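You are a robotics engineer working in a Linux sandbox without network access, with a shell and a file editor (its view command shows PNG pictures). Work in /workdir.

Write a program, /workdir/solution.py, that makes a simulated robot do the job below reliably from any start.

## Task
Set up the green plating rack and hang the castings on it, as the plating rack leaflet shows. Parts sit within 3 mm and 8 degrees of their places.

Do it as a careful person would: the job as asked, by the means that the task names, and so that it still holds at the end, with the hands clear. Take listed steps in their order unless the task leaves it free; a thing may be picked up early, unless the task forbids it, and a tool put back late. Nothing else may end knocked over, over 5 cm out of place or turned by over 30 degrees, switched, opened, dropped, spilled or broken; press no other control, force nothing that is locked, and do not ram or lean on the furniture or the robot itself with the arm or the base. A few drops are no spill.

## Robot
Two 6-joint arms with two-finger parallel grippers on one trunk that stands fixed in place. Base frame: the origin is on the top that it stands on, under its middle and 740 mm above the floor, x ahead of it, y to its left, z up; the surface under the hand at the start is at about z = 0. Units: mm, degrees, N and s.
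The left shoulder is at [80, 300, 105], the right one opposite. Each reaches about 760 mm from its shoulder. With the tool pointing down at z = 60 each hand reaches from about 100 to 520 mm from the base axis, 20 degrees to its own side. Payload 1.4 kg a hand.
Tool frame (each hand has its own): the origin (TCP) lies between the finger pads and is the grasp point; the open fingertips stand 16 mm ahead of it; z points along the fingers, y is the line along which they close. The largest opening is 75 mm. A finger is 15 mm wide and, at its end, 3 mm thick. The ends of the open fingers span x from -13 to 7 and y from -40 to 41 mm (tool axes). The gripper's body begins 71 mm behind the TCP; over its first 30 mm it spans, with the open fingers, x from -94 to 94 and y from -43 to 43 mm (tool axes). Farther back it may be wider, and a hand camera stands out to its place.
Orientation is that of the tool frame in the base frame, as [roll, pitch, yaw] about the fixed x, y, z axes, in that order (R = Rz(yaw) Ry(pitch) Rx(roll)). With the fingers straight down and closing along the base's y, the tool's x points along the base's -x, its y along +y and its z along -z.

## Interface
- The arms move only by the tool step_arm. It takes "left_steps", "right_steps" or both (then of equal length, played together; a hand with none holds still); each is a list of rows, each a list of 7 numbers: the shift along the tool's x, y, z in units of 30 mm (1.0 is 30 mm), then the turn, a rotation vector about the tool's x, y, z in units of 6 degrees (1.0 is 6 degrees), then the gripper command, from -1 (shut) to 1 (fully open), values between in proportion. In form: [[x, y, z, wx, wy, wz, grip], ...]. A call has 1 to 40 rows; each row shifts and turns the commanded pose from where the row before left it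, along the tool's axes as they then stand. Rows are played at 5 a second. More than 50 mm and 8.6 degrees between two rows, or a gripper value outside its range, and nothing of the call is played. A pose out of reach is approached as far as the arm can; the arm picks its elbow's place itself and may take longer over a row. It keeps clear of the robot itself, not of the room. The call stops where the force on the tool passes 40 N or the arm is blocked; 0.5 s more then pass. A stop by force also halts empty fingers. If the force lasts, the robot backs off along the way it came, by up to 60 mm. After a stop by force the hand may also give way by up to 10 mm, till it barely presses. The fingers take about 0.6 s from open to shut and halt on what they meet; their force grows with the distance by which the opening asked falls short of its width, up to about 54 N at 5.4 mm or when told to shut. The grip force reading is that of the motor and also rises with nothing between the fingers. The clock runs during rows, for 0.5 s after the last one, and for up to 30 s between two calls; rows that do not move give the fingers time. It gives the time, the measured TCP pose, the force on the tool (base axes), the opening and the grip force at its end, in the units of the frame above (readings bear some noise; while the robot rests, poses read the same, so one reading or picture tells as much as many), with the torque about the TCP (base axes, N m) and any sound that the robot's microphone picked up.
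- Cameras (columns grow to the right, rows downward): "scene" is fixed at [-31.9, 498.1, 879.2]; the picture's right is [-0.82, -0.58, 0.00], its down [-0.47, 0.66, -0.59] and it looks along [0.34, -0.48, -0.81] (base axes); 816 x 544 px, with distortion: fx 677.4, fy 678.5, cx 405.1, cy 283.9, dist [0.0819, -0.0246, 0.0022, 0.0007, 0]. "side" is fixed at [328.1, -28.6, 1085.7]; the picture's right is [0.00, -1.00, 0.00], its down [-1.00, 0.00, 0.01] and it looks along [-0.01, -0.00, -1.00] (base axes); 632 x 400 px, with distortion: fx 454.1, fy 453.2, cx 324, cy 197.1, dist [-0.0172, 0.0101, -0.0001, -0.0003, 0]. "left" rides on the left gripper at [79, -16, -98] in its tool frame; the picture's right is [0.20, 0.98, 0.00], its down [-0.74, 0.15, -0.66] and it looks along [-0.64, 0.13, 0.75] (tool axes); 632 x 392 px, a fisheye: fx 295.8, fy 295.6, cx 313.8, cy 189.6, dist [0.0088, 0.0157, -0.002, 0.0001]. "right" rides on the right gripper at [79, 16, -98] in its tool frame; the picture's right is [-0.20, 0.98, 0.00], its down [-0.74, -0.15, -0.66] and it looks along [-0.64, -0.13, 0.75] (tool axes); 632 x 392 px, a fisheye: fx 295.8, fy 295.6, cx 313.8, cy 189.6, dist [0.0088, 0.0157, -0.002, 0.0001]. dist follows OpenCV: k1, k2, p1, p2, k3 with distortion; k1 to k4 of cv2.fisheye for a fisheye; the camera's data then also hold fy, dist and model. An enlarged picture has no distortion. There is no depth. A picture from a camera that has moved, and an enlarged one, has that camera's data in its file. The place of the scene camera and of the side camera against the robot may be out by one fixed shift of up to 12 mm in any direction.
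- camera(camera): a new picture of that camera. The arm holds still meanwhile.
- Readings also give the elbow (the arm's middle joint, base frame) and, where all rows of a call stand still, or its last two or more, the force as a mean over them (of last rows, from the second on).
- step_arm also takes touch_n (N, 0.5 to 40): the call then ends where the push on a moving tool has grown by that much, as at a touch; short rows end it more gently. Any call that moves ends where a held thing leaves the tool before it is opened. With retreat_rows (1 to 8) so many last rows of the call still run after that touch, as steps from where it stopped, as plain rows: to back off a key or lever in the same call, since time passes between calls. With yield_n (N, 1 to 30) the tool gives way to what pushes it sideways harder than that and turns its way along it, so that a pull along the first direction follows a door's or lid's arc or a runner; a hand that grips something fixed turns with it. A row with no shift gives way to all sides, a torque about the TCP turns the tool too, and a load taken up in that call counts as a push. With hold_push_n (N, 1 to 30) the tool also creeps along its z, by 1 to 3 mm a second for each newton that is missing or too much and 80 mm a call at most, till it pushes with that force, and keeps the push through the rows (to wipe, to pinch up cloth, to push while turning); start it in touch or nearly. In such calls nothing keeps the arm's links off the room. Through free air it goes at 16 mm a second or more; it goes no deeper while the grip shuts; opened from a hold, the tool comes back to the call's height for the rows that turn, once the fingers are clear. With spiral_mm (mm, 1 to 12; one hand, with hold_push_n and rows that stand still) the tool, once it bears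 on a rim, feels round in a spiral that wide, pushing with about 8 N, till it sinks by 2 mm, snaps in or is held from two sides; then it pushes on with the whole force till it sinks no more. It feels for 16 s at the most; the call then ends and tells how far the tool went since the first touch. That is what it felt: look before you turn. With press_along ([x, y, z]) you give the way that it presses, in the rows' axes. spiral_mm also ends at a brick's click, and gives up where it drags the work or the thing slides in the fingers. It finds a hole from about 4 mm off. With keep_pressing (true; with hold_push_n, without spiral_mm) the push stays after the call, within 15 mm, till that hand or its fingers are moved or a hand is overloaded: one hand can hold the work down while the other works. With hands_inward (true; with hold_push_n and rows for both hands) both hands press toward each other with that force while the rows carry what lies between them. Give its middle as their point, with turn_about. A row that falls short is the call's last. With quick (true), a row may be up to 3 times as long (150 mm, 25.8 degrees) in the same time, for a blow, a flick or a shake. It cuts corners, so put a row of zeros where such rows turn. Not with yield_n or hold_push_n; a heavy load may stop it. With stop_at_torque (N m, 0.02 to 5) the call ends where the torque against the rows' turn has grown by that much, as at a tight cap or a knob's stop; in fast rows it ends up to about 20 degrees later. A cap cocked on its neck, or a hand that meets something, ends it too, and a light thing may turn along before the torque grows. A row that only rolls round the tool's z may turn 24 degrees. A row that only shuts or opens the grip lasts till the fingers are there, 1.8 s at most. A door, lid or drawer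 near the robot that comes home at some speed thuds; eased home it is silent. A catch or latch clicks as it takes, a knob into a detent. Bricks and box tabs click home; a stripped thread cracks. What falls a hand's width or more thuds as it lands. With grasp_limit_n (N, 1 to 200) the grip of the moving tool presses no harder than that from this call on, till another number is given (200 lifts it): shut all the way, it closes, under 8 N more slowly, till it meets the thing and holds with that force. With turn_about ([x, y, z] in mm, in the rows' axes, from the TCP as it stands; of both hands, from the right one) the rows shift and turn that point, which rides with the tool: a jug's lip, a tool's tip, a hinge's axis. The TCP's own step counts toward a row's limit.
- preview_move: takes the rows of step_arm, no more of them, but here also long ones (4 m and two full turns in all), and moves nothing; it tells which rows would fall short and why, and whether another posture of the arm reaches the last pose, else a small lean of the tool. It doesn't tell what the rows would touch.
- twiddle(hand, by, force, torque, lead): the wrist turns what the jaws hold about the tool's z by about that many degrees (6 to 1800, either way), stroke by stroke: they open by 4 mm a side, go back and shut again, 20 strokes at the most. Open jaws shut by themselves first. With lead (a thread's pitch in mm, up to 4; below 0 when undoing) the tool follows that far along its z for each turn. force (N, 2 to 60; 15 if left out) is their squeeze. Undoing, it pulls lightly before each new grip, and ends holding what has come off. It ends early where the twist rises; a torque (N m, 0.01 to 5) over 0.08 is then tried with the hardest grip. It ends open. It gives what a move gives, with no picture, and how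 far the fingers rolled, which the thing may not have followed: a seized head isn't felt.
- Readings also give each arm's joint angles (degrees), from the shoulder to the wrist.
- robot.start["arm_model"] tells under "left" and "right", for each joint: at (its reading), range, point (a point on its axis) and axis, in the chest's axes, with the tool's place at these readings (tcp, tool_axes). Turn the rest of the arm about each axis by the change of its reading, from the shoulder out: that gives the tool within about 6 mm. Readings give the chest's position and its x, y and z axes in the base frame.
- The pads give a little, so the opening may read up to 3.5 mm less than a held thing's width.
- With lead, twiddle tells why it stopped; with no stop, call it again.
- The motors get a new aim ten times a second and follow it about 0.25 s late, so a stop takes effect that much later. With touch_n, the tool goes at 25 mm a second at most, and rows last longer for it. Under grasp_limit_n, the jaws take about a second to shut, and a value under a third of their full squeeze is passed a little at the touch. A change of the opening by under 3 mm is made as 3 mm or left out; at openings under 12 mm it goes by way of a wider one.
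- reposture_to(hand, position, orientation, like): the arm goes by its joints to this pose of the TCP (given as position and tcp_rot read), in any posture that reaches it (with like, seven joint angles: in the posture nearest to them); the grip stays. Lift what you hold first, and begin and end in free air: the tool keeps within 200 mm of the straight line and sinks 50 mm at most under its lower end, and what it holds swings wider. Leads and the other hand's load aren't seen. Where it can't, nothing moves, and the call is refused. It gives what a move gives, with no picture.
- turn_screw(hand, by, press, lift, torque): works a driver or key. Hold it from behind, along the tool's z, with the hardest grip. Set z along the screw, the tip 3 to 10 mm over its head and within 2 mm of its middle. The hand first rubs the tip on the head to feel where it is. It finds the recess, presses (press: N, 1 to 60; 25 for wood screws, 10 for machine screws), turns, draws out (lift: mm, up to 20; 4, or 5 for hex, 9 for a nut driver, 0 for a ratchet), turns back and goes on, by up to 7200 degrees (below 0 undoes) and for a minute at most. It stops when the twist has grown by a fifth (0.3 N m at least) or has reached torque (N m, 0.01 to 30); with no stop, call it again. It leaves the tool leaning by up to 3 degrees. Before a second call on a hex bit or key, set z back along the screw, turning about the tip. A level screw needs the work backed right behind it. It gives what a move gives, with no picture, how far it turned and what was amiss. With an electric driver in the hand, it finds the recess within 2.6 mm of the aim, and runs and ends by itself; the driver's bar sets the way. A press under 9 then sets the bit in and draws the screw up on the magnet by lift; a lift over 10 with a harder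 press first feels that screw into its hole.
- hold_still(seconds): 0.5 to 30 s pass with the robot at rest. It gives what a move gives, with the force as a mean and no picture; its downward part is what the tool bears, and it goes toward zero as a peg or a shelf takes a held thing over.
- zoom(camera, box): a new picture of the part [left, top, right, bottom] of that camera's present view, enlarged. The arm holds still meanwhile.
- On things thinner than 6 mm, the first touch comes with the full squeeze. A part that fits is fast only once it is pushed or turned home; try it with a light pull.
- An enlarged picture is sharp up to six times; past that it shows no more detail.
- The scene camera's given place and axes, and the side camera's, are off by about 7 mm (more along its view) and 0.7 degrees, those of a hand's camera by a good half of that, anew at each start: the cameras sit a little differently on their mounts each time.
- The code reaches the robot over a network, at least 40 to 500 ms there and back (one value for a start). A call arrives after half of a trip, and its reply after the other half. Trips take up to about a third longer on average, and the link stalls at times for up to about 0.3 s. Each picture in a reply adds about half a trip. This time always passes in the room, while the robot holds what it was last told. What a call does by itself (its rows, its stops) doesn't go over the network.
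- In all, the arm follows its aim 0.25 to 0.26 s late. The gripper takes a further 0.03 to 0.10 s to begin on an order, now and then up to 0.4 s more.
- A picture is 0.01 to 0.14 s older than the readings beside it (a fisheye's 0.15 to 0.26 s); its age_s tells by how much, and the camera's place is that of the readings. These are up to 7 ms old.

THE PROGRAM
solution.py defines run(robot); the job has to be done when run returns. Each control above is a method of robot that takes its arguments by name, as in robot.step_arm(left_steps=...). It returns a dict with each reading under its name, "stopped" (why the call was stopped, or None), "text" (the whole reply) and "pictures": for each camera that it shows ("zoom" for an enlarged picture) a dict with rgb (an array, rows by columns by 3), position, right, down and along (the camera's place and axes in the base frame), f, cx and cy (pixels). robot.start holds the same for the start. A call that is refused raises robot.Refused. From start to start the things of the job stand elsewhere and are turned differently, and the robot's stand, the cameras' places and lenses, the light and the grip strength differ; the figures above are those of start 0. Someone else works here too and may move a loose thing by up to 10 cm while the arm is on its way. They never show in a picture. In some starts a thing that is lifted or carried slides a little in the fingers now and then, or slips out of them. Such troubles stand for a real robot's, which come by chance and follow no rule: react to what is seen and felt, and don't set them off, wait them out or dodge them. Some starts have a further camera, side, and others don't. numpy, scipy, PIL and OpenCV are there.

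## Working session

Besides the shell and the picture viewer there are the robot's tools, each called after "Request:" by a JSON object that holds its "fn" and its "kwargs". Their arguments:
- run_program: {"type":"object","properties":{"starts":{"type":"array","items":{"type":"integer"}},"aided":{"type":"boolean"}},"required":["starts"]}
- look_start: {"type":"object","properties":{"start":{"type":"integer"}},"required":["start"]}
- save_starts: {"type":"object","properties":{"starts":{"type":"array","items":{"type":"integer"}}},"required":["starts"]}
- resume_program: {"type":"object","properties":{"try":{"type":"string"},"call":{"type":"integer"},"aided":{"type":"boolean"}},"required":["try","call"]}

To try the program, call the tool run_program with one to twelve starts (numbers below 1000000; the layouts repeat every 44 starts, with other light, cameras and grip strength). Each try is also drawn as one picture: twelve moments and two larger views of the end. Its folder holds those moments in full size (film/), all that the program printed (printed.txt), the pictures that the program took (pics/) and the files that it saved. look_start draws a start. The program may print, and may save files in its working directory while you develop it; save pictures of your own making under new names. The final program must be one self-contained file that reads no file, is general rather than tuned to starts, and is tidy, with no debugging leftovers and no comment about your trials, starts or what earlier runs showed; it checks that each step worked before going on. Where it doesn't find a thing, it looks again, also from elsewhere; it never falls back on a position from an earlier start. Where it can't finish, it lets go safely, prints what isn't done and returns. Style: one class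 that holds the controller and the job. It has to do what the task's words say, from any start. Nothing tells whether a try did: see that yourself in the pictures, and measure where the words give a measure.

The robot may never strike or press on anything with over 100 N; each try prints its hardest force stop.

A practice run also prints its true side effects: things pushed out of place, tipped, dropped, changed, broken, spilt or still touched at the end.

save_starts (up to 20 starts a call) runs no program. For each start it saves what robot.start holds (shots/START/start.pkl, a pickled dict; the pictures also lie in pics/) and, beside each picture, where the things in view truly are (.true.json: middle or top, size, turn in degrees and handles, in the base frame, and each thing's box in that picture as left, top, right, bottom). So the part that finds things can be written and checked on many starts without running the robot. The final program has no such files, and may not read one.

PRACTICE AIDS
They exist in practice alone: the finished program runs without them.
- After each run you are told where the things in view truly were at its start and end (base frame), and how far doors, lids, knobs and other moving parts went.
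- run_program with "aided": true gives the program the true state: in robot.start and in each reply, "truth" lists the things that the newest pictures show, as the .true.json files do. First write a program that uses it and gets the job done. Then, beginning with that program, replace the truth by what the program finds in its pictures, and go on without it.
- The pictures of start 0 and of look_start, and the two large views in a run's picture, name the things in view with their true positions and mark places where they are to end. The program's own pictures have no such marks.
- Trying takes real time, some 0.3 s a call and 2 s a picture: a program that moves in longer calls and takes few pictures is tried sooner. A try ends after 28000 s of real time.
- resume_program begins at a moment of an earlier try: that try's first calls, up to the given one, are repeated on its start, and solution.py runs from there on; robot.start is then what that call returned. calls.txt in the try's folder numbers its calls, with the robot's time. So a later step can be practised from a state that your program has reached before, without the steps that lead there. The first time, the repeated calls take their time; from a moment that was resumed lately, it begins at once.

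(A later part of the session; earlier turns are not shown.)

```bash
cd /workdir && diff solution.py old/final_066.py | head -400
```

```text
51,57d50
< def between(start, end, spacing):
<     """The poses that lead straight from one pose to another, in steps that move a bar's end by about `spacing`."""
<     change = twist(inv(start) @ end)
<     shares = np.linspace(0, 1, 2 + int((norm(change[:3]) + 2.5 * norm(change[3:])) / spacing))[1:]
<     return [start @ frame(*share * change) for share in shares]
< 
< 
264d256
< RACK_HULL = ConvexHull(np.vstack([SHAPES['frame'].balls[:, :3], CORNERS * PLATE])).equations
312,316d303
< def depths_in_rack(pose):
<     """How deep the points of a bar, at this pose in the rack's frame, lie within the frame's hull."""
<     return -(apply(pose, SHAPES['bar'].balls[:, :3]) @ RACK_HULL[:, :3].T + RACK_HULL[:, 3]).max(1)
< 
< 
516,525d502
< def joint_fit(views, masks, shape, guess, cov, reaches=(5, 4, 3, 3)):
<     """Fits a shape's pose to one view after another."""
<     known, hits, count = Bag(pose=guess, cov=cov), 0, 0
<     for view, hidden in zip(views, masks):
<         found = fit(view, shape, known.pose, known.cov, hidden, reaches, known.pose)
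<         known = found if found.count > 25 and found.score > GOOD_SCORE[shape.colour] else known
<         hits, count = hits + found.score * found.count, count + found.count
<     return Bag(pose=known.pose, score=hits / (count + 10), count=count)
< 
< 
608,649d584
< def green_line(views, masks, rack):
<     """A pose whose y runs along the bar's length, reaching over the rack, that has the most unexplained green."""
<     greens = [tint(view, 'green') > .1 for view in views]
<     ballots = [cv2.GaussianBlur(np.float32((3 * green - 2) * (hidden == 0)), (0, 0), 1.2)
<                + cv2.GaussianBlur(np.float32(green), (0, 0), 3.) / 4 for green, hidden in zip(greens, masks)]
< 
<     def votes(points):
<         return sum(sample(ballot, project(view, apply(rack, points))) for view, ballot in zip(views, ballots))
< 
<     cells = np.mgrid[-130:130:4., -170:170:4., 4:230:4.].transpose(1, 2, 3, 0)
<     cells = np.vstack([layer[votes(layer) > 1.8] for layer in cells] + [[0, 0, 0], UP])
<     a, b = np.random.default_rng(0).choice(cells, (2, 3000))
<     lines = a[:, None] + unit(b - a)[:, None] * np.arange(-232, 233, 4)[:, None]
<     tally, over = (ndimage.uniform_filter1d(np.float32(values), 57, mode='constant') for values in (
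<         np.where(lines[..., 2] > 0, votes(lines), -4), (abs(lines) < PLATE)[..., :2].all(-1)))
<     tally *= (over > .05) * (norm(b - a, axis=1)[:, None] > 40)
<     line, middle = np.unravel_index(tally.argmax(), tally.shape)
<     x, y, z = unit(b - a)[line]
<     pose = frame(*lines[line, middle], rz=np.degrees(np.arctan2(-x, y))) @ frame(rx=np.degrees(np.arcsin(z)))
<     return rack @ pose if tally.max() > .25 * len(views) else None
< 
< 
< def fallen_bar(views, masks, rack):
<     """The pose of a bar that lies anyhow in the rack or on it; None if these views show none."""
<     line = green_line(views, masks, rack)
<     if line is None:
<         return None
< 
<     def refined(pose, cov=spread([3, 4, 3, 1.5, 12, 1.5])):
<         rough = joint_fit(views, masks, SHAPES['bar'], pose, cov, (8, 6, 4))
<         return joint_fit(views, masks, SHAPES['bar'], rough.pose, cov)
< 
<     def prongs_show(pose):
<         return sum(support(view, SHAPES['prongs'], pose, view.hidden) + 2 * prong_tips_show(view, pose, view.hidden)
<                    for view in views)
< 
<     body = max((refined(line @ frame(ry=roll)) for roll in range(0, 180, 20)), key=lambda found: found.score)
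<     poses = [body.pose @ frame(y=shift, rz=turn) @ frame(ry=roll)
<              for shift in (0, -1.5, 1.5) for turn in (0, 180) for roll in (0, 180)]
<     return max(poses, key=prongs_show) if body.score > .72 else None
< 
< 
732c667
<     """The leaflet's steps in order: each part's kind, its pose in the rack's frame and the bar that it needs first.
---
>     """The leaflet's steps in order: each part's kind, its pose in the rack's frame and the bar that it hangs on.
741,743c676
<     bars = []
<     for x, top in POCKETS:
<         bars.append(seat('bar', frame(x, 0, top - POCKET_DEPTH + 9), *bars[-1:]))
---
>     bars = [seat('bar', frame(x, 0, top - POCKET_DEPTH + 9)) for x, top in POCKETS]
789c722
<     """Where to let go of a part so that it comes to lie at `pose`, if need be by toppling over."""
---
>     """Where to let go of a part so that it comes to lie at `pose`.  A bar or hook held by its faces topples over."""
792,793d724
<     if kind == 'bar' and way.width > 10 and way.pose[0, 2] < 0 and pose[2, 2] > .9:
<         return pose @ frame(-25, 0, -9, ry=-55) @ frame(25, 0, 9)
846,867d776
< def bar_grasp(roll, lean, pad_z, along, end, aside, tilt):
<     """A grasp from any side of a bar, by its corners if that is not square with it.
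< 
<     `level` is the like tool pose for setting the bar down, and `by_faces` describes the grasp once the bar has rolled.
<     """
<     at, square = (frame(0, end * along, ry=side) @ frame(rz=-90 * end) for side in (roll, 90 * round(roll / 90)))
<     cost = abs(along) / 30 + abs(tilt - 10) / 20 + abs(aside) / 4 + abs(lean) / 7 + 3 * (roll % 90 != 0)
<     way = grasp(at, tilt, 1, pad_z, abs(at[:3, 1]) @ [6, 0, 18], cost, frame(y=aside, rx=lean))
<     return Bag(**vars(way), level=grasp(square, np.clip(tilt, -10, 15), 1, 14, way.width, cost).pose,
<                by_faces=(180 * round(roll / 180), 0, pad_z, along, end, 0, tilt))
< 
< 
< @functools.lru_cache
< def salvage_grasps():
<     """The grasps for a bar that has fallen into the rack."""
<     sides = [(roll, lean, 12.5) for roll in (0, 180) for lean in (0, -22, 22)]
<     sides += [(90, 0, 13), (-90, 0, 13.7), (-90, -12, 14.5), (-90, 12, 14.5)]
<     sides += [(roll, 0, 9.5) for roll in (50, 130, -130, -50)]
<     spots = list(itertools.product((0, 52, -52, 102, -102), (1, -1), (0, -4, 4), range(-75, 91, 15)))
<     return [bar_grasp(*side, *spot) for side in sides for spot in spots]
< 
< 
886d794
< STRAIGHT_IN = (36, 15, 0)  # how far back along its fingers a hand pauses on its way to a bar on the rack
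947,948d854
<         self.bar_lost = False
<         self.fallen = None  # a bar that has fallen into the rack
1211,1212c1117
<             leg = np.linspace(nodes[a], nodes[b], 2 + int(lengths[a, b] / min(18, 7 + margin)))
<             if all(map(has_room, rng.permutation(leg[1:-1]))):
---
>             if all(map(has_room, rng.permutation(np.linspace(nodes[a], nodes[b], 2 + int(lengths[a, b] / 18))[1:-1]))):
1218c1123
<         for _ in range(1200):
---
>         for _ in range(250):
1371c1276
<             if thing.seat or thing is self.fallen:
---
>             if thing.seat:
1535,1551d1439
<     def views_all_round(self):
<         """Views of the rack from the fixed cameras and from two places with each hand, all measured against it."""
<         sightings = []
< 
<         def look_from(arm, q):
<             self.travel(arm, q, 75)
<             sightings.append((self.sight_rack(arm), self.rack.pose))
< 
<         for arm in self.arms:
<             for q in self.viewpoints(arm)[:2]:
<                 self.attempt(look_from, arm, q)
<             self.uncover(self.rack.pose)
<         sightings += [(view, self.rack.pose) for name in self.fixed if (view := self.gauged_view(name))]
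<         for view, rack in sightings:
<             view.pose = self.rack.pose @ inv(rack) @ view.pose
<         return [view for view, _ in sightings]
< 
1578d1465
<         self.bar_lost |= thing.kind == 'bar'
1718,1731d1604
<     def find_fallen_bar(self):
<         """Looks for a lost bar in the rack, where it may lie anyhow or have dropped into its pockets."""
<         views = self.views_all_round()[::-1]
<         masks = [self.masked(view) for view in views]
<         pose = fallen_bar(views, masks, self.rack.pose) if len(views) > 1 and self.missing('bar') else None
<         self.bar_lost = pose is not None
<         if self.bar_lost:
<             self.note('bar', pose)
<             bar = self.fallen = self.things[-1]
<             bar.on_rack = inv(self.rack.pose) @ pose
<             for seat in self.seats[:len(POCKETS)]:
<                 if not seat.thing and (abs(twist(inv(seat.pose) @ bar.on_rack)) < [3, 3, 3, 2, 10, 2]).all():
<                     bar.seat, seat.thing, self.fallen, self.bar_lost = seat, bar, None, False
< 
1782c1655
<         self.overviews, self.in_doubt, self.fallen = [], False, None
---
>         self.overviews, self.in_doubt = [], False
1795,1796d1667
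<                 if self.bar_lost:
<                     self.find_fallen_bar()
1979c1850
<         if first and is_bar and score <= (.62 if thing.pose[2, 2] > .9 else .8):
---
>         if first and is_bar and score <= .62:
2111c1982
<     def pick(self, arm, thing, grasp, reach=None):
---
>     def pick(self, arm, thing, grasp):
2113,2114c1984,1985
<         on_rack = thing.seat is not None or thing is self.fallen
<         reach = reach or self.best_reach(arm, thing.kind, thing.pose, grasp, on_rack, thing)
---
>         on_rack = thing.seat is not None
>         reach = self.best_reach(arm, thing.kind, thing.pose, grasp, on_rack, thing)
2123c1994
<                 return [thing.pose @ grip @ frame(z=-back) for back in STRAIGHT_IN]
---
>                 return [thing.pose @ grip @ frame(z=-back) for back in (36, 15, 0)]
2215,2216d2085
<         place = map_cells(apply(target @ hold, SHAPES[thing.kind].balls[:, :3]))
<         self.open_table[place] = False  # after a setback another place is chosen
2222a2092
>             self.open_table[map_cells(apply(target @ hold, SHAPES[thing.kind].balls[:, :3]))] = False
2224d2093
<         self.open_table[place] = True
2346c2215
<         guesses, cov = [thing.on_rack], spread([1, .6, .3, *SEAT_PLAY[thing.kind]])
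---
>         guesses, results = [thing.on_rack], []
2349c2218,2225
<         results = [joint_fit(views, masks, shape, self.rack.pose @ guess, cov) for guess in guesses]
---
>         for guess in guesses:
>             known = Bag(pose=self.rack.pose @ guess, cov=spread([1, .6, .3, *SEAT_PLAY[thing.kind]]))
>             hits = count = 0
>             for view, hidden in zip(views, masks):
>                 found = fit(view, shape, known.pose, known.cov, hidden, (5, 4, 3, 3), known.pose)
>                 known = found if found.count > 25 and found.score > GOOD_SCORE[shape.colour] else known
>                 hits, count = hits + found.score * found.count, count + found.count
>             results.append(Bag(pose=known.pose, score=hits / (count + 10), count=count))
2448,2558d2323
<     # ------------------------------------------------------------ a bar that has fallen into the rack
< 
<     def room_at(self, arm, tool, opening, load=np.zeros((0, 4)), enough=3.):
<         """The gaps around a hand at this pose, and around the balls of the fallen bar if they are its load."""
<         q = angles_for(arm.side, tool) - self.errors[arm.part][:6]
<         if leeway(q) < 3 or self.body_gap(arm, q) < 0:
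<             return np.full(1, -99.)
<         balls = np.vstack([self.body_balls(arm, q, tool, opening), np.c_[apply(tool, load[:, :3]), load[:, 3]]])
<         return self.gaps(balls, MAST, [self.fallen] if len(load) else [], enough)
< 
<     def escape(self, arm, margin=10.):
<         """Tool poses that bring the held bar out of the frame by a margin; None if a random search finds none."""
<         start, hold, width, balls = self.tool_pose(arm), arm.hold, arm.width, SHAPES['bar'].balls
<         load = np.c_[apply(hold, balls[:, :3]), balls[:, 3]]
<         first_gaps = np.minimum(self.room_at(arm, start, width, load) - 1, 0)
< 
<         def has_room(tool):
<             needed = first_gaps + margin * norm(apply(tool - start, load[:, :3]), axis=1).mean() / 30
<             return (self.room_at(arm, tool, width, load, margin) >= np.minimum(needed, margin)).all()
< 
<         rng, nodes = np.random.default_rng(len(self.tries)), [Bag(way=[start], cost=99.)]
<         for _ in range(300):
<             node = cheapest(nodes)
<             node.cost += .3
<             pivot = node.way[-1] @ hold @ frame(y=rng.uniform(-115, 115))
<             motion = rng.normal(0, [25, 50, 25, 15, 25, 15]) * (rng.random(6) < .6)
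<             goal = frame(z=rng.uniform(-10, 40)) @ pivot @ frame(*motion) @ inv(pivot) @ node.way[-1]
<             way = node.way + list(itertools.takewhile(has_room, between(node.way[-1], goal, 4)))[-1:]
<             depths = depths_in_rack(inv(self.rack.pose) @ way[-1] @ hold) + 15
<             if depths.max() < 0:
<                 for k in range(len(way) - 2, 0, -1):
<                     if all(map(has_room, between(way[k - 1], way[k + 1], 4))):
<                         del way[k]
<                 steps = [pose for leg in zip(way, way[1:]) for pose in between(*leg, 18)]
<                 return Bag(way=inv(self.rack.pose) @ steps, cost=len(steps) / 4 + 25 / margin)
<             if len(way) > len(node.way):
<                 nodes.append(Bag(way=way, cost=np.maximum(depths, 0).mean() + 1.5 * len(way)))
<         return self.escape(arm, margin - 3.5) if margin > 4 else None
< 
<     def salvage_by(self, arm, grasp, tool):
<         """The way out for the fallen bar when taken so, if the arm also finds ways there and back."""
<         def imagined(pose, opening, **load):
<             return Bag(**{**vars(arm), 'q': self.solve(arm, pose), 'play': 0, 'grip': 0, 'opening': opening, **load})
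< 
<         load = dict(held=self.fallen, hold=inv(righted(grasp).pose), width=grasp.width)
<         out = (self.route(imagined(tool @ frame(z=-STRAIGHT_IN[0]), grasp.width + SPARE_OPENING[True]), arm.q, 9)
<                and self.escape(imagined(tool, grasp.width, **load)))
<         return out and self.route(imagined(self.rack.pose @ out.way[-1], grasp.width, **load), arm.q, 9) and out
< 
<     def best_salvage(self):
<         """The best arm, grasp and way out for the fallen bar."""
<         pose, holds, options = self.fallen.pose, [], []
<         for arm, grasp in itertools.product(self.arms, salvage_grasps()):
<             room = min(self.room_at(arm, pose @ grasp.pose @ frame(z=-back), grasp.width + SPARE_OPENING[True]).min()
<                        for back in STRAIGHT_IN)
<             if room > -2.5:
<                 holds.append(Bag(arm=arm, grasp=grasp, tool=pose @ grasp.pose, likeness=0.,
<                                  cost=grasp.cost + self.tries_with(arm, grasp, pose) + (3 - room) ** 2 / 3))
<         for _ in range(min(12, len(holds))):
<             hold = min(holds, key=lambda option: option.cost + option.likeness)
<             if out := self.salvage_by(hold.arm, hold.grasp, hold.tool):
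<                 options.append(Bag(**{**vars(hold), 'way': out.way, 'cost': hold.cost + out.cost}))
<             if len(options) == 4:
<                 break
<             for other in holds:
<                 other.likeness += 10 * (other.arm is hold.arm) / (1 + norm(twist(inv(hold.tool) @ other.tool)) / 15)
<         return cheapest(options)
< 
<     def draw_out(self, arm, way):
<         """Follows a way, given in the rack's frame, step by step.  If the held bar catches, it is put back."""
<         passed, arm.way_out = [self.tool_pose(arm)], []
<         for pose in self.rack.pose @ way:
<             self.glide(arm, [pose], 6., free=False)
<             if norm((self.tool_pose(arm) - pose)[:3, 3]) > 10 and self.holds_well(arm):
<                 self.glide(arm, passed[::-1], 6., free=False)
<                 self.let_go(arm)
<                 raise Setback('the fallen bar catches on the rack')
<             passed.append(pose)
<         self.sight_held(arm)
< 
<     def take_fallen(self, arm, grasp, plan):
<         """Closes a hand on the fallen bar, and draws it out of the frame."""
<         self.tries.append(Bag(kind='bar', arm=arm, grasp=grasp, at=self.fallen.pose[:3, 3]))
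<         self.set_grip(arm, grasp.width + SPARE_OPENING[True])
<         try:
<             self.pick(arm, self.fallen, grasp, plan)
<         except Setback:  # it may have rolled from its corners on to its faces
<             grasp = bar_grasp(*grasp.by_faces)
<             if not (arm.held and abs(arm.opening - grasp.width) < 2):
<                 raise
<             arm.hold, arm.width = inv(grasp.pose), grasp.width
<             plan = self.escape(arm) or plan
<         arm.first_hold = inv(grasp.level)
<         self.draw_out(arm, plan.way)
<         for _ in range(3):  # it may have turned in the fingers and so be partly inside still
<             if depths_in_rack(inv(self.rack.pose) @ self.fallen.pose).max() > 0 and (out := self.escape(arm)):
<                 self.draw_out(arm, out.way)
< 
<     def salvage(self):
<         """Sets the fallen bar on the table, or else the highest of the seated bars that may shut it in."""
<         if plan := self.best_salvage():
<             arm = plan.arm
<             self.take_fallen(arm, plan.grasp, plan)
<         elif bars := [seat for seat in self.seats[:2] if seat.thing and not self.bears_castings(seat)]:
<             arm = self.take_hold(bars[-1])
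<             self.lift(arm)
<         else:
<             self.fallen, self.bar_lost = None, False
<             return
<         self.set_down(arm, self.free_places(arm.held))
< 
2565c2330
<         return any(other.thing and other.base is seat for other in self.seats if other.kind in RADIUS)
---
>         return any(other.thing and other.base is seat for other in self.seats)
2573,2578c2338
<         if self.bar_lost and seat.kind == 'bar':
<             self.survey()
<             if self.fallen:
<                 self.salvage()
<                 return
<         elif self.in_doubt and seat.attempts > 1 and self.missing(seat.kind):
---
>         if self.in_doubt and seat.attempts > 1 and self.missing(seat.kind):  # a lost part may have ended in the seat
2580,2581c2340,2341
<         if seat.thing:  # a lost part has ended in the seat
<             return
---
>             if seat.thing:
>                 return
2590d2349
<             self.bar_lost = seat.kind == 'bar'
```

```bash
cd /workdir && cp solution.py old/final_076.py && python3 -c "import solution" && md5sum solution.py
```

```text
0d99eff1ffa688ad6aafb54bc53a5ee6  solution.py
```

Request:
{"fn": "run_program", "kwargs": {"starts": [576,577,578,579,580,581,582,583,584,585,586,587]}}

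```text
start 576: the program ran to its end; ended at 1455 s after 647 calls; force stops 0; side effects: none; picture: runs/076_start576/film.png
truly, at the start (base frame, mm): plating rack frame middle [329.0, 105.0, 108.0], turned -91.0 degrees; pronged bar middle [286.0, 298.0, 9.0], turned -6.0 degrees; pronged bar middle [280.0, 427.0, 9.0], turned -4.0 degrees; pronged bar middle [277.0, 367.0, 9.0], turned 1.0 degrees; cast ring middle [430.0, -181.0, 12.0], turned 131.0 degrees; cast ring middle [206.0, -34.0, 12.0], turned -60.0 degrees; cast ring middle [230.0, -253.0, 12.0], turned 158.0 degrees; cast ring middle [425.0, -46.0, 12.0], turned 8.0 degrees; cast medium hoop middle [255.0, -191.0, 20.0], turned -83.0 degrees; cast medium hoop middle [295.0, -186.0, 20.0], turned -83.0 degrees; cast medium hoop middle [335.0, -180.0, 20.0], turned -83.0 degrees; cast medium hoop middle [374.0, -175.0, 20.0], turned -83.0 degrees; cast large hoop middle [248.0, -135.0, 23.0], turned -83.0 degrees; cast large hoop middle [288.0, -130.0, 23.0], turned -83.0 degrees; cast large hoop middle [327.0, -125.0, 23.0], turned -83.0 degrees; cast large hoop middle [367.0, -120.0, 23.0], turned -83.0 degrees
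truly, at the end (base frame, mm): plating rack frame middle [329.0, 105.0, 108.0], turned -91.0 degrees; pronged bar middle [348.0, 105.0, 171.0], turned -91.0 degrees; pronged bar middle [303.0, 106.0, 121.0], turned -91.0 degrees; pronged bar middle [258.0, 107.0, 71.0], turned -91.0 degrees; cast ring middle [348.0, 130.0, 155.0], turned 89.0 degrees; cast ring middle [349.0, 183.0, 155.0], turned -92.0 degrees; cast ring middle [344.0, 27.0, 155.0], turned -92.0 degrees; cast ring middle [345.0, 78.0, 155.0], turned -91.0 degrees; cast medium hoop middle [301.0, 80.0, 101.0], turned 89.0 degrees; cast medium hoop middle [300.0, 28.0, 102.0], turned 88.0 degrees; cast medium hoop middle [303.0, 184.0, 101.0], turned -90.0 degrees; cast medium hoop middle [302.0, 132.0, 101.0], turned -92.0 degrees; cast large hoop middle [256.0, 81.0, 48.0], turned -91.0 degrees; cast large hoop middle [258.0, 185.0, 48.0], turned -89.0 degrees; cast large hoop middle [256.0, 30.0, 48.0], turned -92.0 degrees; cast large hoop middle [257.0, 133.0, 48.0], turned -92.0 degrees

start 577: the program ran to its end; ended at 1713 s after 730 calls; force stops 1, the hardest at 66 N; side effects: none; picture: runs/076_start577/film.png
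truly, at the start (base frame, mm): plating rack frame middle [367.0, 85.0, 108.0], turned -92.0 degrees; pronged bar middle [393.0, 256.0, 9.0], turned -175.0 degrees; pronged bar middle [263.0, 324.0, 9.0], turned 2.0 degrees; pronged bar middle [450.0, 404.0, 9.0], turned 174.0 degrees; cast ring middle [239.0, -228.0, 12.0], turned -157.0 degrees; cast ring middle [461.0, -271.0, 12.0], turned 84.0 degrees; cast ring middle [429.0, -308.0, 12.0], turned -90.0 degrees; cast ring middle [291.0, -256.0, 12.0], turned -158.0 degrees; cast medium hoop middle [301.0, -145.0, 20.0], turned -91.0 degrees; cast medium hoop middle [341.0, -146.0, 20.0], turned -91.0 degrees; cast medium hoop middle [381.0, -147.0, 20.0], turned -91.0 degrees; cast medium hoop middle [421.0, -148.0, 20.0], turned -91.0 degrees; cast large hoop middle [302.0, -89.0, 23.0], turned -91.0 degrees; cast large hoop middle [342.0, -90.0, 23.0], turned -91.0 degrees; cast large hoop middle [382.0, -91.0, 23.0], turned -91.0 degrees; cast large hoop middle [422.0, -92.0, 23.0], turned -91.0 degrees
truly, at the end (base frame, mm): plating rack frame middle [371.0, 87.0, 108.0], turned -93.0 degrees; pronged bar middle [390.0, 85.0, 171.0], turned -93.0 degrees; pronged bar middle [345.0, 89.0, 121.0], turned -93.0 degrees; pronged bar middle [300.0, 92.0, 71.0], turned -93.0 degrees; cast ring middle [382.0, 8.0, 155.0], turned -95.0 degrees; cast ring middle [386.0, 60.0, 155.0], turned 86.0 degrees; cast ring middle [390.0, 111.0, 155.0], turned -93.0 degrees; cast ring middle [392.0, 163.0, 155.0], turned -94.0 degrees; cast medium hoop middle [347.0, 167.0, 101.0], turned -93.0 degrees; cast medium hoop middle [344.0, 116.0, 101.0], turned -93.0 degrees; cast medium hoop middle [342.0, 64.0, 101.0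], turned -94.0 degrees; cast medium hoop middle [339.0, 12.0, 102.0], turned -93.0 degrees; cast large hoop middle [303.0, 169.0, 48.0], turned -93.0 degrees; cast large hoop middle [294.0, 14.0, 48.0], turned -95.0 degrees; cast large hoop middle [297.0, 66.0, 48.0], turned -93.0 degrees; cast large hoop middle [299.0, 118.0, 48.0], turned -94.0 degrees
the left arm stopped: a row fell short
the left arm stopped: stopped in row 1 (left hand): the force on the tool passed its limit at 66 N (the readings are from after the stop); the commanded pose is now the measured one

start 578: the program ran to its end; ended at 1985 s after 843 calls; force stops 0; side effects: none; picture: runs/076_start578/film.png
truly, at the start (base frame, mm): plating rack frame middle [390.0, 90.0, 108.0], turned -90.0 degrees; pronged bar middle [379.0, 252.0, 9.0], turned 0.0 degrees; pronged bar middle [363.0, 362.0, 9.0], turned 0.0 degrees; pronged bar middle [320.0, 304.0, 9.0], turned 2.0 degrees; cast ring middle [453.0, -151.0, 12.0], turned 83.0 degrees; cast ring middle [171.0, 29.0, 12.0], turned -8.0 degrees; cast ring middle [446.0, -272.0, 12.0], turned -62.0 degrees; cast ring middle [406.0, -313.0, 12.0], turned -71.0 degrees; cast medium hoop middle [290.0, -147.0, 20.0], turned -90.0 degrees; cast medium hoop middle [330.0, -147.0, 20.0], turned -90.0 degrees; cast medium hoop middle [370.0, -147.0, 20.0], turned -90.0 degrees; cast medium hoop middle [410.0, -147.0, 20.0], turned -90.0 degrees; cast large hoop middle [290.0, -91.0, 23.0], turned -90.0 degrees; cast large hoop middle [330.0, -91.0, 23.0], turned -90.0 degrees; cast large hoop middle [370.0, -91.0, 23.0], turned -90.0 degrees; cast large hoop middle [410.0, -91.0, 23.0], turned -90.0 degrees
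truly, at the end (base frame, mm): plating rack frame middle [390.0, 90.0, 108.0], turned -90.0 degrees; pronged bar middle [409.0, 91.0, 171.0], turned -90.0 degrees; pronged bar middle [319.0, 91.0, 71.0], turned -90.0 degrees; pronged bar middle [364.0, 91.0, 121.0], turned -90.0 degrees; cast ring middle [406.0, 13.0, 155.0], turned -91.0 degrees; cast ring middle [408.0, 169.0, 155.0], turned 90.0 degrees; cast ring middle [407.0, 65.0, 155.0], turned -87.0 degrees; cast ring middle [407.0, 116.0, 155.0], turned -89.0 degrees; cast medium hoop middle [362.0, 169.0, 101.0], turned -90.0 degrees; cast medium hoop middle [362.0, 117.0, 101.0], turned -90.0 degrees; cast medium hoop middle [362.0, 65.0, 101.0], turned -90.0 degrees; cast medium hoop middle [362.0, 13.0, 101.0], turned 90.0 degrees; cast large hoop middle [317.0, 169.0, 48.0], turned -86.0 degrees; cast large hoop middle [316.0, 13.0, 48.0], turned -93.0 degrees; cast large hoop middle [317.0, 64.0, 48.0], turned -90.0 degrees; cast large hoop middle [315.0, 116.0, 48.0], turned -90.0 degrees
the large hoop does not go into its seat

start 579: the program ran to its end; ended at 1554 s after 682 calls; force stops 0; side effects: none; picture: runs/076_start579/film.png
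truly, at the start (base frame, mm): plating rack frame middle [388.0, 83.0, 108.0], turned -93.0 degrees; pronged bar middle [363.0, 256.0, 9.0], turned 177.0 degrees; pronged bar middle [397.0, 323.0, 9.0], turned -1.0 degrees; pronged bar middle [363.0, 392.0, 9.0], turned -2.0 degrees; cast ring middle [134.0, -219.0, 12.0], turned -46.0 degrees; cast ring middle [286.0, -270.0, 12.0], turned 13.0 degrees; cast ring middle [145.0, -38.0, 12.0], turned 160.0 degrees; cast ring middle [470.0, -165.0, 12.0], turned -96.0 degrees; cast medium hoop middle [303.0, -151.0, 20.0], turned -88.0 degrees; cast medium hoop middle [343.0, -149.0, 20.0], turned -88.0 degrees; cast medium hoop middle [383.0, -148.0, 20.0], turned -88.0 degrees; cast medium hoop middle [423.0, -146.0, 20.0], turned -88.0 degrees; cast large hoop middle [301.0, -95.0, 23.0], turned -88.0 degrees; cast large hoop middle [341.0, -93.0, 23.0], turned -88.0 degrees; cast large hoop middle [381.0, -92.0, 23.0], turned -88.0 degrees; cast large hoop middle [421.0, -90.0, 23.0], turned -88.0 degrees
truly, at the end (base frame, mm): plating rack frame middle [388.0, 83.0, 108.0], turned -93.0 degrees; pronged bar middle [407.0, 81.0, 171.0], turned -93.0 degrees; pronged bar middle [317.0, 87.0, 71.0], turned -93.0 degrees; pronged bar middle [362.0, 85.0, 121.0], turned -93.0 degrees; cast ring middle [401.0, 4.0, 155.0], turned 86.0 degrees; cast ring middle [407.0, 107.0, 155.0], turned 86.0 degrees; cast ring middle [409.0, 159.0, 155.0], turned -93.0 degrees; cast ring middle [403.0, 55.0, 155.0], turned -95.0 degrees; cast medium hoop middle [365.0, 163.0, 101.0], turned -92.0 degrees; cast medium hoop middle [361.0, 111.0, 101.0], turned -93.0 degrees; cast medium hoop middle [358.0, 59.0, 101.0],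 turned -93.0 degrees; cast medium hoop middle [354.0, 7.0, 101.0], turned -94.0 degrees; cast large hoop middle [318.0, 165.0, 48.0], turned -92.0 degrees; cast large hoop middle [312.0, 10.0, 49.0], turned -95.0 degrees; cast large hoop middle [316.0, 113.0, 48.0], turned -98.0 degrees; cast large hoop middle [314.0, 62.0, 49.0], turned -93.0 degrees

start 580: the program ran to its end; ended at 1426 s after 673 calls; force stops 0; side effects: none; picture: runs/076_start580/film.png
truly, at the start (base frame, mm): plating rack frame middle [317.0, 92.0, 108.0], turned -92.0 degrees; pronged bar middle [293.0, 255.0, 9.0], turned 1.0 degrees; pronged bar middle [330.0, 316.0, 9.0], turned -2.0 degrees; pronged bar middle [276.0, 420.0, 9.0], turned 3.0 degrees; cast ring middle [415.0, -324.0, 12.0], turned 6.0 degrees; cast ring middle [312.0, -290.0, 12.0], turned -78.0 degrees; cast ring middle [204.0, -144.0, 12.0], turned 9.0 degrees; cast ring middle [139.0, -192.0, 12.0], turned 98.0 degrees; cast medium hoop middle [260.0, -164.0, 20.0], turned -89.0 degrees; cast medium hoop middle [300.0, -163.0, 20.0], turned -89.0 degrees; cast medium hoop middle [340.0, -162.0, 20.0], turned -89.0 degrees; cast medium hoop middle [380.0, -161.0, 20.0], turned -89.0 degrees; cast large hoop middle [259.0, -108.0, 23.0], turned -89.0 degrees; cast large hoop middle [299.0, -107.0, 23.0], turned -89.0 degrees; cast large hoop middle [339.0, -106.0, 23.0], turned -89.0 degrees; cast large hoop middle [379.0, -105.0, 23.0], turned -89.0 degrees
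truly, at the end (base frame, mm): plating rack frame middle [317.0, 92.0, 108.0], turned -92.0 degrees; pronged bar middle [291.0, 94.0, 121.0], turned -92.0 degrees; pronged bar middle [246.0, 96.0, 71.0], turned -92.0 degrees; pronged bar middle [336.0, 93.0, 171.0], turned -92.0 degrees; cast ring middle [333.0, 67.0, 155.0], turned 88.0 degrees; cast ring middle [333.0, 119.0, 155.0], turned -92.0 degrees; cast ring middle [336.0, 170.0, 155.0], turned 88.0 degrees; cast ring middle [331.0, 15.0, 155.0], turned -92.0 degrees; cast medium hoop middle [286.0, 16.0, 101.0], turned 88.0 degrees; cast medium hoop middle [292.0, 172.0, 101.0], turned -91.0 degrees; cast medium hoop middle [289.0, 120.0, 101.0], turned -92.0 degrees; cast medium hoop middle [288.0, 68.0, 101.0], turned -93.0 degrees; cast large hoop middle [245.0, 174.0, 48.0], turned -90.0 degrees; cast large hoop middle [241.0, 18.0, 48.0], turned -93.0 degrees; cast large hoop middle [246.0, 122.0, 48.0], turned -92.0 degrees; cast large hoop middle [244.0, 70.0, 49.0], turned -91.0 degrees
the left arm stopped: stopped in row 9 (left hand): the held thing left the tool; the commanded pose is now the measured one

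start 581: the program ran to its end; ended at 1878 s after 763 calls; force stops 0; side effects: none; picture: runs/076_start581/film.png
truly, at the start (base frame, mm): plating rack frame middle [390.0, 90.0, 108.0], turned -90.0 degrees; pronged bar middle [350.0, 264.0, 9.0], turned 0.0 degrees; pronged bar middle [348.0, 323.0, 9.0], turned -3.0 degrees; pronged bar middle [317.0, 397.0, 9.0], turned -8.0 degrees; cast ring middle [102.0, -18.0, 12.0], turned 17.0 degrees; cast ring middle [154.0, -232.0, 12.0], turned 14.0 degrees; cast ring middle [100.0, -59.0, 12.0], turned 5.0 degrees; cast ring middle [481.0, -277.0, 4.0], turned 30.0 degrees; cast medium hoop middle [306.0, -208.0, 20.0], turned -81.0 degrees; cast medium hoop middle [346.0, -202.0, 20.0], turned -81.0 degrees; cast medium hoop middle [386.0, -196.0, 20.0], turned -81.0 degrees; cast medium hoop middle [425.0, -190.0, 20.0], turned -81.0 degrees; cast large hoop middle [298.0, -152.0, 23.0], turned -81.0 degrees; cast large hoop middle [338.0, -146.0, 23.0], turned -81.0 degrees; cast large hoop middle [377.0, -141.0, 23.0], turned -81.0 degrees; cast large hoop middle [417.0, -135.0, 23.0], turned -81.0 degrees
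truly, at the end (base frame, mm): plating rack frame middle [390.0, 90.0, 108.0], turned -90.0 degrees; pronged bar middle [319.0, 91.0, 71.0], turned -90.0 degrees; pronged bar middle [364.0, 91.0, 121.0], turned -90.0 degrees; pronged bar middle [409.0, 91.0, 171.0], turned -90.0 degrees; cast ring middle [408.0, 117.0, 155.0], turned 90.0 degrees; cast ring middle [407.0, 13.0, 155.0], turned 91.0 degrees; cast ring middle [408.0, 65.0, 155.0], turned 90.0 degrees; cast ring middle [407.0, 169.0, 155.0], turned -89.0 degrees; cast medium hoop middle [362.0, 13.0, 101.0], turned -92.0 degrees; cast medium hoop middle [362.0, 169.0, 101.0], turned -89.0 degrees; cast medium hoop middle [362.0, 65.0, 102.0], turned 90.0 degrees; cast medium hoop middle [362.0, 117.0, 101.0], turned -90.0 degrees; cast large hoop middle [317.0, 65.0, 49.0], turned -89.0 degrees; cast large hoop middle [315.0, 169.0, 48.0], turned -89.0 degrees; cast large hoop middle [318.0, 13.0, 48.0], turned -92.0 degrees; cast large hoop middle [317.0, 117.0, 48.0], turned -90.0 degrees

start 582: the program ran to its end; ended at 1726 s after 673 calls; force stops 0; side effects: none; picture: runs/076_start582/film.png
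truly, at the start (base frame, mm): plating rack frame middle [350.0, 65.0, 108.0], turned -90.0 degrees; pronged bar middle [302.0, 224.0, 9.0], turned -1.0 degrees; pronged bar middle [350.0, 270.0, 9.0], turned 0.0 degrees; pronged bar middle [313.0, 334.0, 9.0], turned 8.0 degrees; cast ring middle [120.0, -165.0, 12.0], turned 135.0 degrees; cast ring middle [246.0, -258.0, 12.0], turned -162.0 degrees; cast ring middle [220.0, -101.0, 12.0], turned -114.0 degrees; cast ring middle [325.0, -290.0, 12.0], turned 76.0 degrees; cast medium hoop middle [332.0, -159.0, 20.0], turned -98.0 degrees; cast medium hoop middle [371.0, -165.0, 20.0], turned -98.0 degrees; cast medium hoop middle [411.0, -170.0, 20.0], turned -98.0 degrees; cast medium hoop middle [451.0, -176.0, 20.0], turned -98.0 degrees; cast large hoop middle [340.0, -104.0, 23.0], turned -98.0 degrees; cast large hoop middle [379.0, -109.0, 23.0], turned -98.0 degrees; cast large hoop middle [419.0, -115.0, 23.0], turned -98.0 degrees; cast large hoop middle [458.0, -120.0, 23.0], turned -98.0 degrees
truly, at the end (base frame, mm): plating rack frame middle [350.0, 65.0, 108.0], turned -90.0 degrees; pronged bar middle [324.0, 66.0, 121.0], turned -90.0 degrees; pronged bar middle [279.0, 66.0, 71.0], turned -90.0 degrees; pronged bar middle [369.0, 64.0, 171.0], turned -90.0 degrees; cast ring middle [369.0, 142.0, 155.0], turned -91.0 degrees; cast ring middle [366.0, -13.0, 155.0], turned -91.0 degrees; cast ring middle [368.0, 90.0, 155.0], turned -90.0 degrees; cast ring middle [367.0, 38.0, 155.0], turned 89.0 degrees; cast medium hoop middle [321.0, 144.0, 101.0], turned -90.0 degrees; cast medium hoop middle [322.0, 92.0, 101.0], turned -90.0 degrees; cast medium hoop middle [322.0, 40.0, 101.0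], turned -92.0 degrees; cast medium hoop middle [322.0, -12.0, 101.0], turned -90.0 degrees; cast large hoop middle [277.0, 92.0, 49.0], turned 90.0 degrees; cast large hoop middle [277.0, 40.0, 48.0], turned -90.0 degrees; cast large hoop middle [277.0, 144.0, 48.0], turned -89.0 degrees; cast large hoop middle [277.0, -12.0, 48.0], turned -91.0 degrees

start 583: the program ran to its end; ended at 1616 s after 669 calls; force stops 0; side effects: none; picture: runs/076_start583/film.png
truly, at the start (base frame, mm): plating rack frame middle [402.0, -64.0, 108.0], turned -88.0 degrees; pronged bar middle [349.0, 115.0, 9.0], turned 1.0 degrees; pronged bar middle [467.0, 212.0, 9.0], turned -174.0 degrees; pronged bar middle [89.0, 45.0, 9.0], turned -86.0 degrees; cast ring middle [470.0, -285.0, 12.0], turned -72.0 degrees; cast ring middle [219.0, -293.0, 12.0], turned 35.0 degrees; cast ring middle [469.0, -395.0, 12.0], turned 149.0 degrees; cast ring middle [397.0, -413.0, 12.0], turned -117.0 degrees; cast medium hoop middle [283.0, -288.0, 20.0], turned -91.0 degrees; cast medium hoop middle [323.0, -289.0, 20.0], turned -91.0 degrees; cast medium hoop middle [363.0, -289.0, 20.0], turned -91.0 degrees; cast medium hoop middle [403.0, -290.0, 20.0], turned -91.0 degrees; cast large hoop middle [285.0, -232.0, 23.0], turned -91.0 degrees; cast large hoop middle [325.0, -233.0, 23.0], turned -91.0 degrees; cast large hoop middle [365.0, -233.0, 23.0], turned -91.0 degrees; cast large hoop middle [405.0, -234.0, 23.0], turned -91.0 degrees
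truly, at the end (base frame, mm): plating rack frame middle [402.0, -64.0, 108.0], turned -88.0 degrees; pronged bar middle [331.0, -65.0, 71.0], turned -88.0 degrees; pronged bar middle [421.0, -64.0, 171.0], turned -88.0 degrees; pronged bar middle [376.0, -65.0, 121.0], turned -88.0 degrees; cast ring middle [421.0, -141.0, 155.0], turned -89.0 degrees; cast ring middle [419.0, -90.0, 155.0], turned 91.0 degrees; cast ring middle [418.0, -38.0, 155.0], turned 91.0 degrees; cast ring middle [416.0, 15.0, 155.0], turned -89.0 degrees; cast medium hoop middle [376.0, -143.0, 101.0], turned 89.0 degrees; cast medium hoop middle [375.0, -91.0, 101.0], turned -89.0 degrees; cast medium hoop middle [371.0, 13.0, 101.0], turned -88.0 degrees; cast medium hoop middle [374.0, -39.0, 101.0], turned -89.0 degrees; cast large hoop middle [330.0, -143.0, 48.0], turned -89.0 degrees; cast large hoop middle [328.0, 13.0, 49.0], turned -87.0 degrees; cast large hoop middle [328.0, -38.0, 48.0], turned 92.0 degrees; cast large hoop middle [330.0, -91.0, 49.0], turned -89.0 degrees

start 584: the program ran to its end; ended at 1320 s after 639 calls; force stops 0; side effects: none; picture: runs/076_start584/film.png
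truly, at the start (base frame, mm): plating rack frame middle [340.0, -10.0, 108.0], turned -90.0 degrees; pronged bar middle [251.0, 165.0, 9.0], turned 4.0 degrees; pronged bar middle [299.0, 219.0, 9.0], turned 0.0 degrees; pronged bar middle [420.0, 299.0, 9.0], turned -13.0 degrees; cast ring middle [224.0, -49.0, 12.0], turned -112.0 degrees; cast ring middle [207.0, -123.0, 12.0], turned -80.0 degrees; cast ring middle [169.0, -315.0, 12.0], turned -114.0 degrees; cast ring middle [421.0, -342.0, 12.0], turned 68.0 degrees; cast medium hoop middle [240.0, -247.0, 20.0], turned -90.0 degrees; cast medium hoop middle [280.0, -247.0, 20.0], turned -90.0 degrees; cast medium hoop middle [320.0, -247.0, 20.0], turned -90.0 degrees; cast medium hoop middle [360.0, -247.0, 20.0], turned -90.0 degrees; cast large hoop middle [240.0, -191.0, 23.0], turned -90.0 degrees; cast large hoop middle [280.0, -191.0, 23.0], turned -90.0 degrees; cast large hoop middle [320.0, -191.0, 23.0], turned -90.0 degrees; cast large hoop middle [360.0, -191.0, 23.0], turned -90.0 degrees
truly, at the end (base frame, mm): plating rack frame middle [340.0, -10.0, 108.0], turned -90.0 degrees; pronged bar middle [269.0, -9.0, 71.0], turned -90.0 degrees; pronged bar middle [314.0, -9.0, 121.0], turned -90.0 degrees; pronged bar middle [359.0, -9.0, 171.0], turned -90.0 degrees; cast ring middle [358.0, 17.0, 155.0], turned -90.0 degrees; cast ring middle [355.0, 69.0, 155.0], turned -90.0 degrees; cast ring middle [357.0, -87.0, 155.0], turned -91.0 degrees; cast ring middle [356.0, -35.0, 155.0], turned 90.0 degrees; cast medium hoop middle [313.0, -87.0, 101.0], turned -95.0 degrees; cast medium hoop middle [312.0, -35.0, 101.0], turned -91.0 degrees; cast medium hoop middle [313.0, 69.0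, 101.0], turned -89.0 degrees; cast medium hoop middle [313.0, 17.0, 101.0], turned -90.0 degrees; cast large hoop middle [266.0, -35.0, 49.0], turned 91.0 degrees; cast large hoop middle [268.0, 16.0, 48.0], turned -90.0 degrees; cast large hoop middle [267.0, 69.0, 49.0], turned -89.0 degrees; cast large hoop middle [268.0, -88.0, 48.0], turned -91.0 degrees

start 585: the program ran to its end; ended at 1522 s after 699 calls; force stops 0; side effects: none; picture: runs/076_start585/film.png
truly, at the start (base frame, mm): plating rack frame middle [390.0, 40.0, 108.0], turned -90.0 degrees; pronged bar middle [381.0, 210.0, 9.0], turned -4.0 degrees; pronged bar middle [309.0, 270.0, 9.0], turned -1.0 degrees; pronged bar middle [311.0, 342.0, 9.0], turned 9.0 degrees; cast ring middle [379.0, -356.0, 12.0], turned 168.0 degrees; cast ring middle [278.0, 57.0, 12.0], turned -22.0 degrees; cast ring middle [96.0, 10.0, 12.0], turned -81.0 degrees; cast ring middle [303.0, -248.0, 12.0], turned 55.0 degrees; cast medium hoop middle [340.0, -197.0, 20.0], turned -93.0 degrees; cast medium hoop middle [380.0, -199.0, 20.0], turned -93.0 degrees; cast medium hoop middle [420.0, -201.0, 20.0], turned -93.0 degrees; cast medium hoop middle [460.0, -203.0, 20.0], turned -93.0 degrees; cast large hoop middle [342.0, -141.0, 23.0], turned -93.0 degrees; cast large hoop middle [382.0, -143.0, 23.0], turned -93.0 degrees; cast large hoop middle [422.0, -145.0, 23.0], turned -93.0 degrees; cast large hoop middle [462.0, -147.0, 23.0], turned -93.0 degrees
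truly, at the end (base frame, mm): plating rack frame middle [390.0, 40.0, 108.0], turned -90.0 degrees; pronged bar middle [319.0, 41.0, 71.0], turned -90.0 degrees; pronged bar middle [364.0, 41.0, 121.0], turned -90.0 degrees; pronged bar middle [409.0, 40.0, 171.0], turned -90.0 degrees; cast ring middle [407.0, -38.0, 155.0], turned 90.0 degrees; cast ring middle [407.0, 66.0, 155.0], turned -89.0 degrees; cast ring middle [408.0, 118.0, 155.0], turned 90.0 degrees; cast ring middle [407.0, 14.0, 155.0], turned -90.0 degrees; cast medium hoop middle [364.0, 119.0, 102.0], turned -89.0 degrees; cast medium hoop middle [363.0, 67.0, 101.0], turned -90.0 degrees; cast medium hoop middle [362.0, 15.0, 101.0], turned -90.0 degrees; cast medium hoop middle [363.0, -37.0, 102.0], turned -90.0 degrees; cast large hoop middle [318.0, 118.0, 49.0], turned -89.0 degrees; cast large hoop middle [317.0, -38.0, 48.0], turned -91.0 degrees; cast large hoop middle [317.0, 66.0, 48.0], turned -90.0 degrees; cast large hoop middle [317.0, 14.0, 48.0], turned -90.0 degrees
the right arm stopped: stopped in row 9 (right hand): the held thing left the tool; the commanded pose is now the measured one
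the left arm stopped: a row fell short
the bar is not where it was

start 586: the program ran to its end; ended at 1338 s after 620 calls; force stops 0; side effects: none; picture: runs/076_start586/film.png
truly, at the start (base frame, mm): plating rack frame middle [338.0, 87.0, 108.0], turned -95.0 degrees; pronged bar middle [312.0, 257.0, 9.0], turned -3.0 degrees; pronged bar middle [325.0, 318.0, 9.0], turned -4.0 degrees; pronged bar middle [273.0, 403.0, 9.0], turned -4.0 degrees; cast ring middle [303.0, -281.0, 12.0], turned 11.0 degrees; cast ring middle [170.0, -19.0, 12.0], turned 161.0 degrees; cast ring middle [202.0, -185.0, 12.0], turned 50.0 degrees; cast ring middle [206.0, -144.0, 12.0], turned -95.0 degrees; cast medium hoop middle [268.0, -158.0, 20.0], turned -93.0 degrees; cast medium hoop middle [308.0, -160.0, 20.0], turned -93.0 degrees; cast medium hoop middle [348.0, -162.0, 20.0], turned -93.0 degrees; cast medium hoop middle [388.0, -164.0, 20.0], turned -93.0 degrees; cast large hoop middle [271.0, -102.0, 23.0], turned -93.0 degrees; cast large hoop middle [311.0, -104.0, 23.0], turned -93.0 degrees; cast large hoop middle [351.0, -106.0, 23.0], turned -93.0 degrees; cast large hoop middle [391.0, -108.0, 23.0], turned -93.0 degrees
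truly, at the end (base frame, mm): plating rack frame middle [338.0, 87.0, 108.0], turned -95.0 degrees; pronged bar middle [312.0, 91.0, 121.0], turned -95.0 degrees; pronged bar middle [267.0, 94.0, 71.0], turned -95.0 degrees; pronged bar middle [356.0, 87.0, 171.0], turned -95.0 degrees; cast ring middle [348.0, 9.0, 155.0], turned 84.0 degrees; cast ring middle [361.0, 164.0, 155.0], turned -95.0 degrees; cast ring middle [352.0, 61.0, 155.0], turned 85.0 degrees; cast ring middle [358.0, 112.0, 155.0], turned -93.0 degrees; cast medium hoop middle [302.0, 13.0, 101.0], turned 85.0 degrees; cast medium hoop middle [312.0, 117.0, 101.0], turned -95.0 degrees; cast medium hoop middle [318.0, 168.0, 102.0], turned -95.0 degrees; cast medium hoop middle [308.0, 65.0, 101.0], turned -95.0 degrees; cast large hoop middle [271.0, 172.0, 48.0], turned -94.0 degrees; cast large hoop middle [260.0, 17.0, 48.0], turned -96.0 degrees; cast large hoop middle [268.0, 121.0, 48.0], turned -95.0 degrees; cast large hoop middle [263.0, 68.0, 48.0], turned -94.0 degrees

start 587: the program ran to its end; ended at 1343 s after 644 calls; force stops 0; side effects: none; picture: runs/076_start587/film.png
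truly, at the start (base frame, mm): plating rack frame middle [390.0, 46.0, 108.0], turned -90.0 degrees; pronged bar middle [391.0, 206.0, 9.0], turned -2.0 degrees; pronged bar middle [374.0, 285.0, 9.0], turned -4.0 degrees; pronged bar middle [512.0, 365.0, 9.0], turned -172.0 degrees; cast ring middle [197.0, -152.0, 12.0], turned 4.0 degrees; cast ring middle [272.0, -12.0, 12.0], turned -139.0 degrees; cast ring middle [372.0, -338.0, 12.0], turned 58.0 degrees; cast ring middle [466.0, -251.0, 12.0], turned -175.0 degrees; cast medium hoop middle [290.0, -197.0, 20.0], turned -90.0 degrees; cast medium hoop middle [330.0, -197.0, 20.0], turned -90.0 degrees; cast medium hoop middle [370.0, -197.0, 20.0], turned -90.0 degrees; cast medium hoop middle [410.0, -197.0, 20.0], turned -90.0 degrees; cast large hoop middle [290.0, -141.0, 23.0], turned -90.0 degrees; cast large hoop middle [330.0, -141.0, 23.0], turned -90.0 degrees; cast large hoop middle [370.0, -141.0, 23.0], turned -90.0 degrees; cast large hoop middle [410.0, -141.0, 23.0], turned -90.0 degrees
truly, at the end (base frame, mm): plating rack frame middle [390.0, 46.0, 108.0], turned -90.0 degrees; pronged bar middle [364.0, 47.0, 121.0], turned -90.0 degrees; pronged bar middle [319.0, 46.0, 71.0], turned -90.0 degrees; pronged bar middle [409.0, 46.0, 171.0], turned -90.0 degrees; cast ring middle [407.0, 124.0, 155.0], turned 90.0 degrees; cast ring middle [408.0, 72.0, 155.0], turned -91.0 degrees; cast ring middle [407.0, 20.0, 155.0], turned 89.0 degrees; cast ring middle [407.0, -32.0, 155.0], turned 89.0 degrees; cast medium hoop middle [362.0, 73.0, 101.0], turned -90.0 degrees; cast medium hoop middle [363.0, 125.0, 101.0], turned -90.0 degrees; cast medium hoop middle [361.0, 21.0, 101.0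], turned -91.0 degrees; cast medium hoop middle [363.0, -31.0, 101.0], turned -90.0 degrees; cast large hoop middle [318.0, 124.0, 48.0], turned -89.0 degrees; cast large hoop middle [317.0, -32.0, 49.0], turned -92.0 degrees; cast large hoop middle [318.0, 72.0, 49.0], turned -92.0 degrees; cast large hoop middle [317.0, 20.0, 49.0], turned -91.0 degrees
the left arm stopped: stopped in row 16 (left hand): the held thing left the tool; the commanded pose is now the measured one
```

```bash
cd /workdir && python3 hk.py 076 2>&1 | tail -30; for d in runs/076_start*; do echo "$d: $(tail -1 $d/printed.txt | cut -c1-150)"; done
```

```text
586 side 1.3mm yaw1 s0.9 side 2.0mm yaw0 s1.0
584 side 1.2mm yaw1 s0.8 side 1.2mm yaw-2 s0.8
587 side 1.5mm yaw-1 s0.9 side 1.5mm yaw-1 s0.9
580 side 1.2mm yaw2 s0.8 side 1.0mm yaw-1 s0.9
576 side 1.1mm yaw4 s0.7 side 1.5mm yaw0 s0.8
585 side 1.3mm yaw1 s0.8 side 0.8mm yaw-2 s0.8
583 side 1.1mm yaw0 s0.9 side 1.2mm yaw-1 s0.8
579 side 1.5mm yaw-1 s0.8 side 1.5mm yaw-0 s1.0
582 scene 1.1mm yaw2 s0.7 scene 2.0mm yaw-0 s0.8
577 side 1.1mm yaw3 s0.8 side 1.0mm yaw1 s0.9
581 side 1.1mm yaw5 s0.8 side 1.5mm yaw1 s0.7
578 side 1.0mm yaw5 s0.8 side 0.8mm yaw1 s0.9
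runs/076_start576: 
runs/076_start577: the left arm stopped: stopped in row 1 (left hand): the force on the tool passed its limit at 66 N (the readings are from after the stop); the command
runs/076_start578: the large hoop does not go into its seat
runs/076_start579: 
runs/076_start580: the left arm stopped: stopped in row 9 (left hand): the held thing left the tool; the commanded pose is now the measured one
runs/076_start581: 
runs/076_start582: 
runs/076_start583: 
runs/076_start584: 
runs/076_start585: the bar is not where it was
runs/076_start586: 
runs/076_start587: the left arm stopped: stopped in row 16 (left hand): the held thing left the tool; the commanded pose is now the measured one
```

```bash
cd /workdir && cat runs/076_start577/printed.txt; grep -n -i "stop\|short" runs/076_start577/calls.txt | cut -c1-250 | head; head -5 runs/076_start577/calls.txt | cut -c1-300; cat b2.py
```

```text
the left arm stopped: a row fell short
the left arm stopped: stopped in row 1 (left hand): the force on the tool passed its limit at 66 N (the readings are from after the stop); the commanded pose is now the measured one
1 0.1 s zoom
2 0.4 s zoom
3 1.4 s reposture_to
4 1.5 s zoom
5 6.5 s step_arm
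import pickle,glob,sys,cv2,numpy as np
run,s=sys.argv[1].split('.');O=[o for f in sorted(glob.glob(f'runs/{int(run):03d}_start{s}/obs*.pkl')) for o in pickle.load(open(f,'rb'))];ims=[]
for c in sys.argv[2:]:
    o=min(O,key=lambda o:abs(o['call']-int(c)));im=cv2.imdecode(o['jpg'],1)[...,::-1]
    z=380/max(im.shape[:2]);im=cv2.resize((255*(im/255.)**.7).astype(np.uint8),None,fx=z,fy=z,interpolation=cv2.INTER_AREA);k=np.zeros((380,380,3),np.uint8);k[:im.shape[0],:im.shape[1]]=im[:380,:380];cv2.putText(k,f"{o['call']} {o['name']}",(2,14),0,.6,(0,255,255));ims.append(k)
while len(ims)%4: ims.append(0*ims[0])
cv2.imwrite('m.png',np.vstack([np.hstack(ims[i:i+4]) for i in range(0,len(ims),4)]))
```

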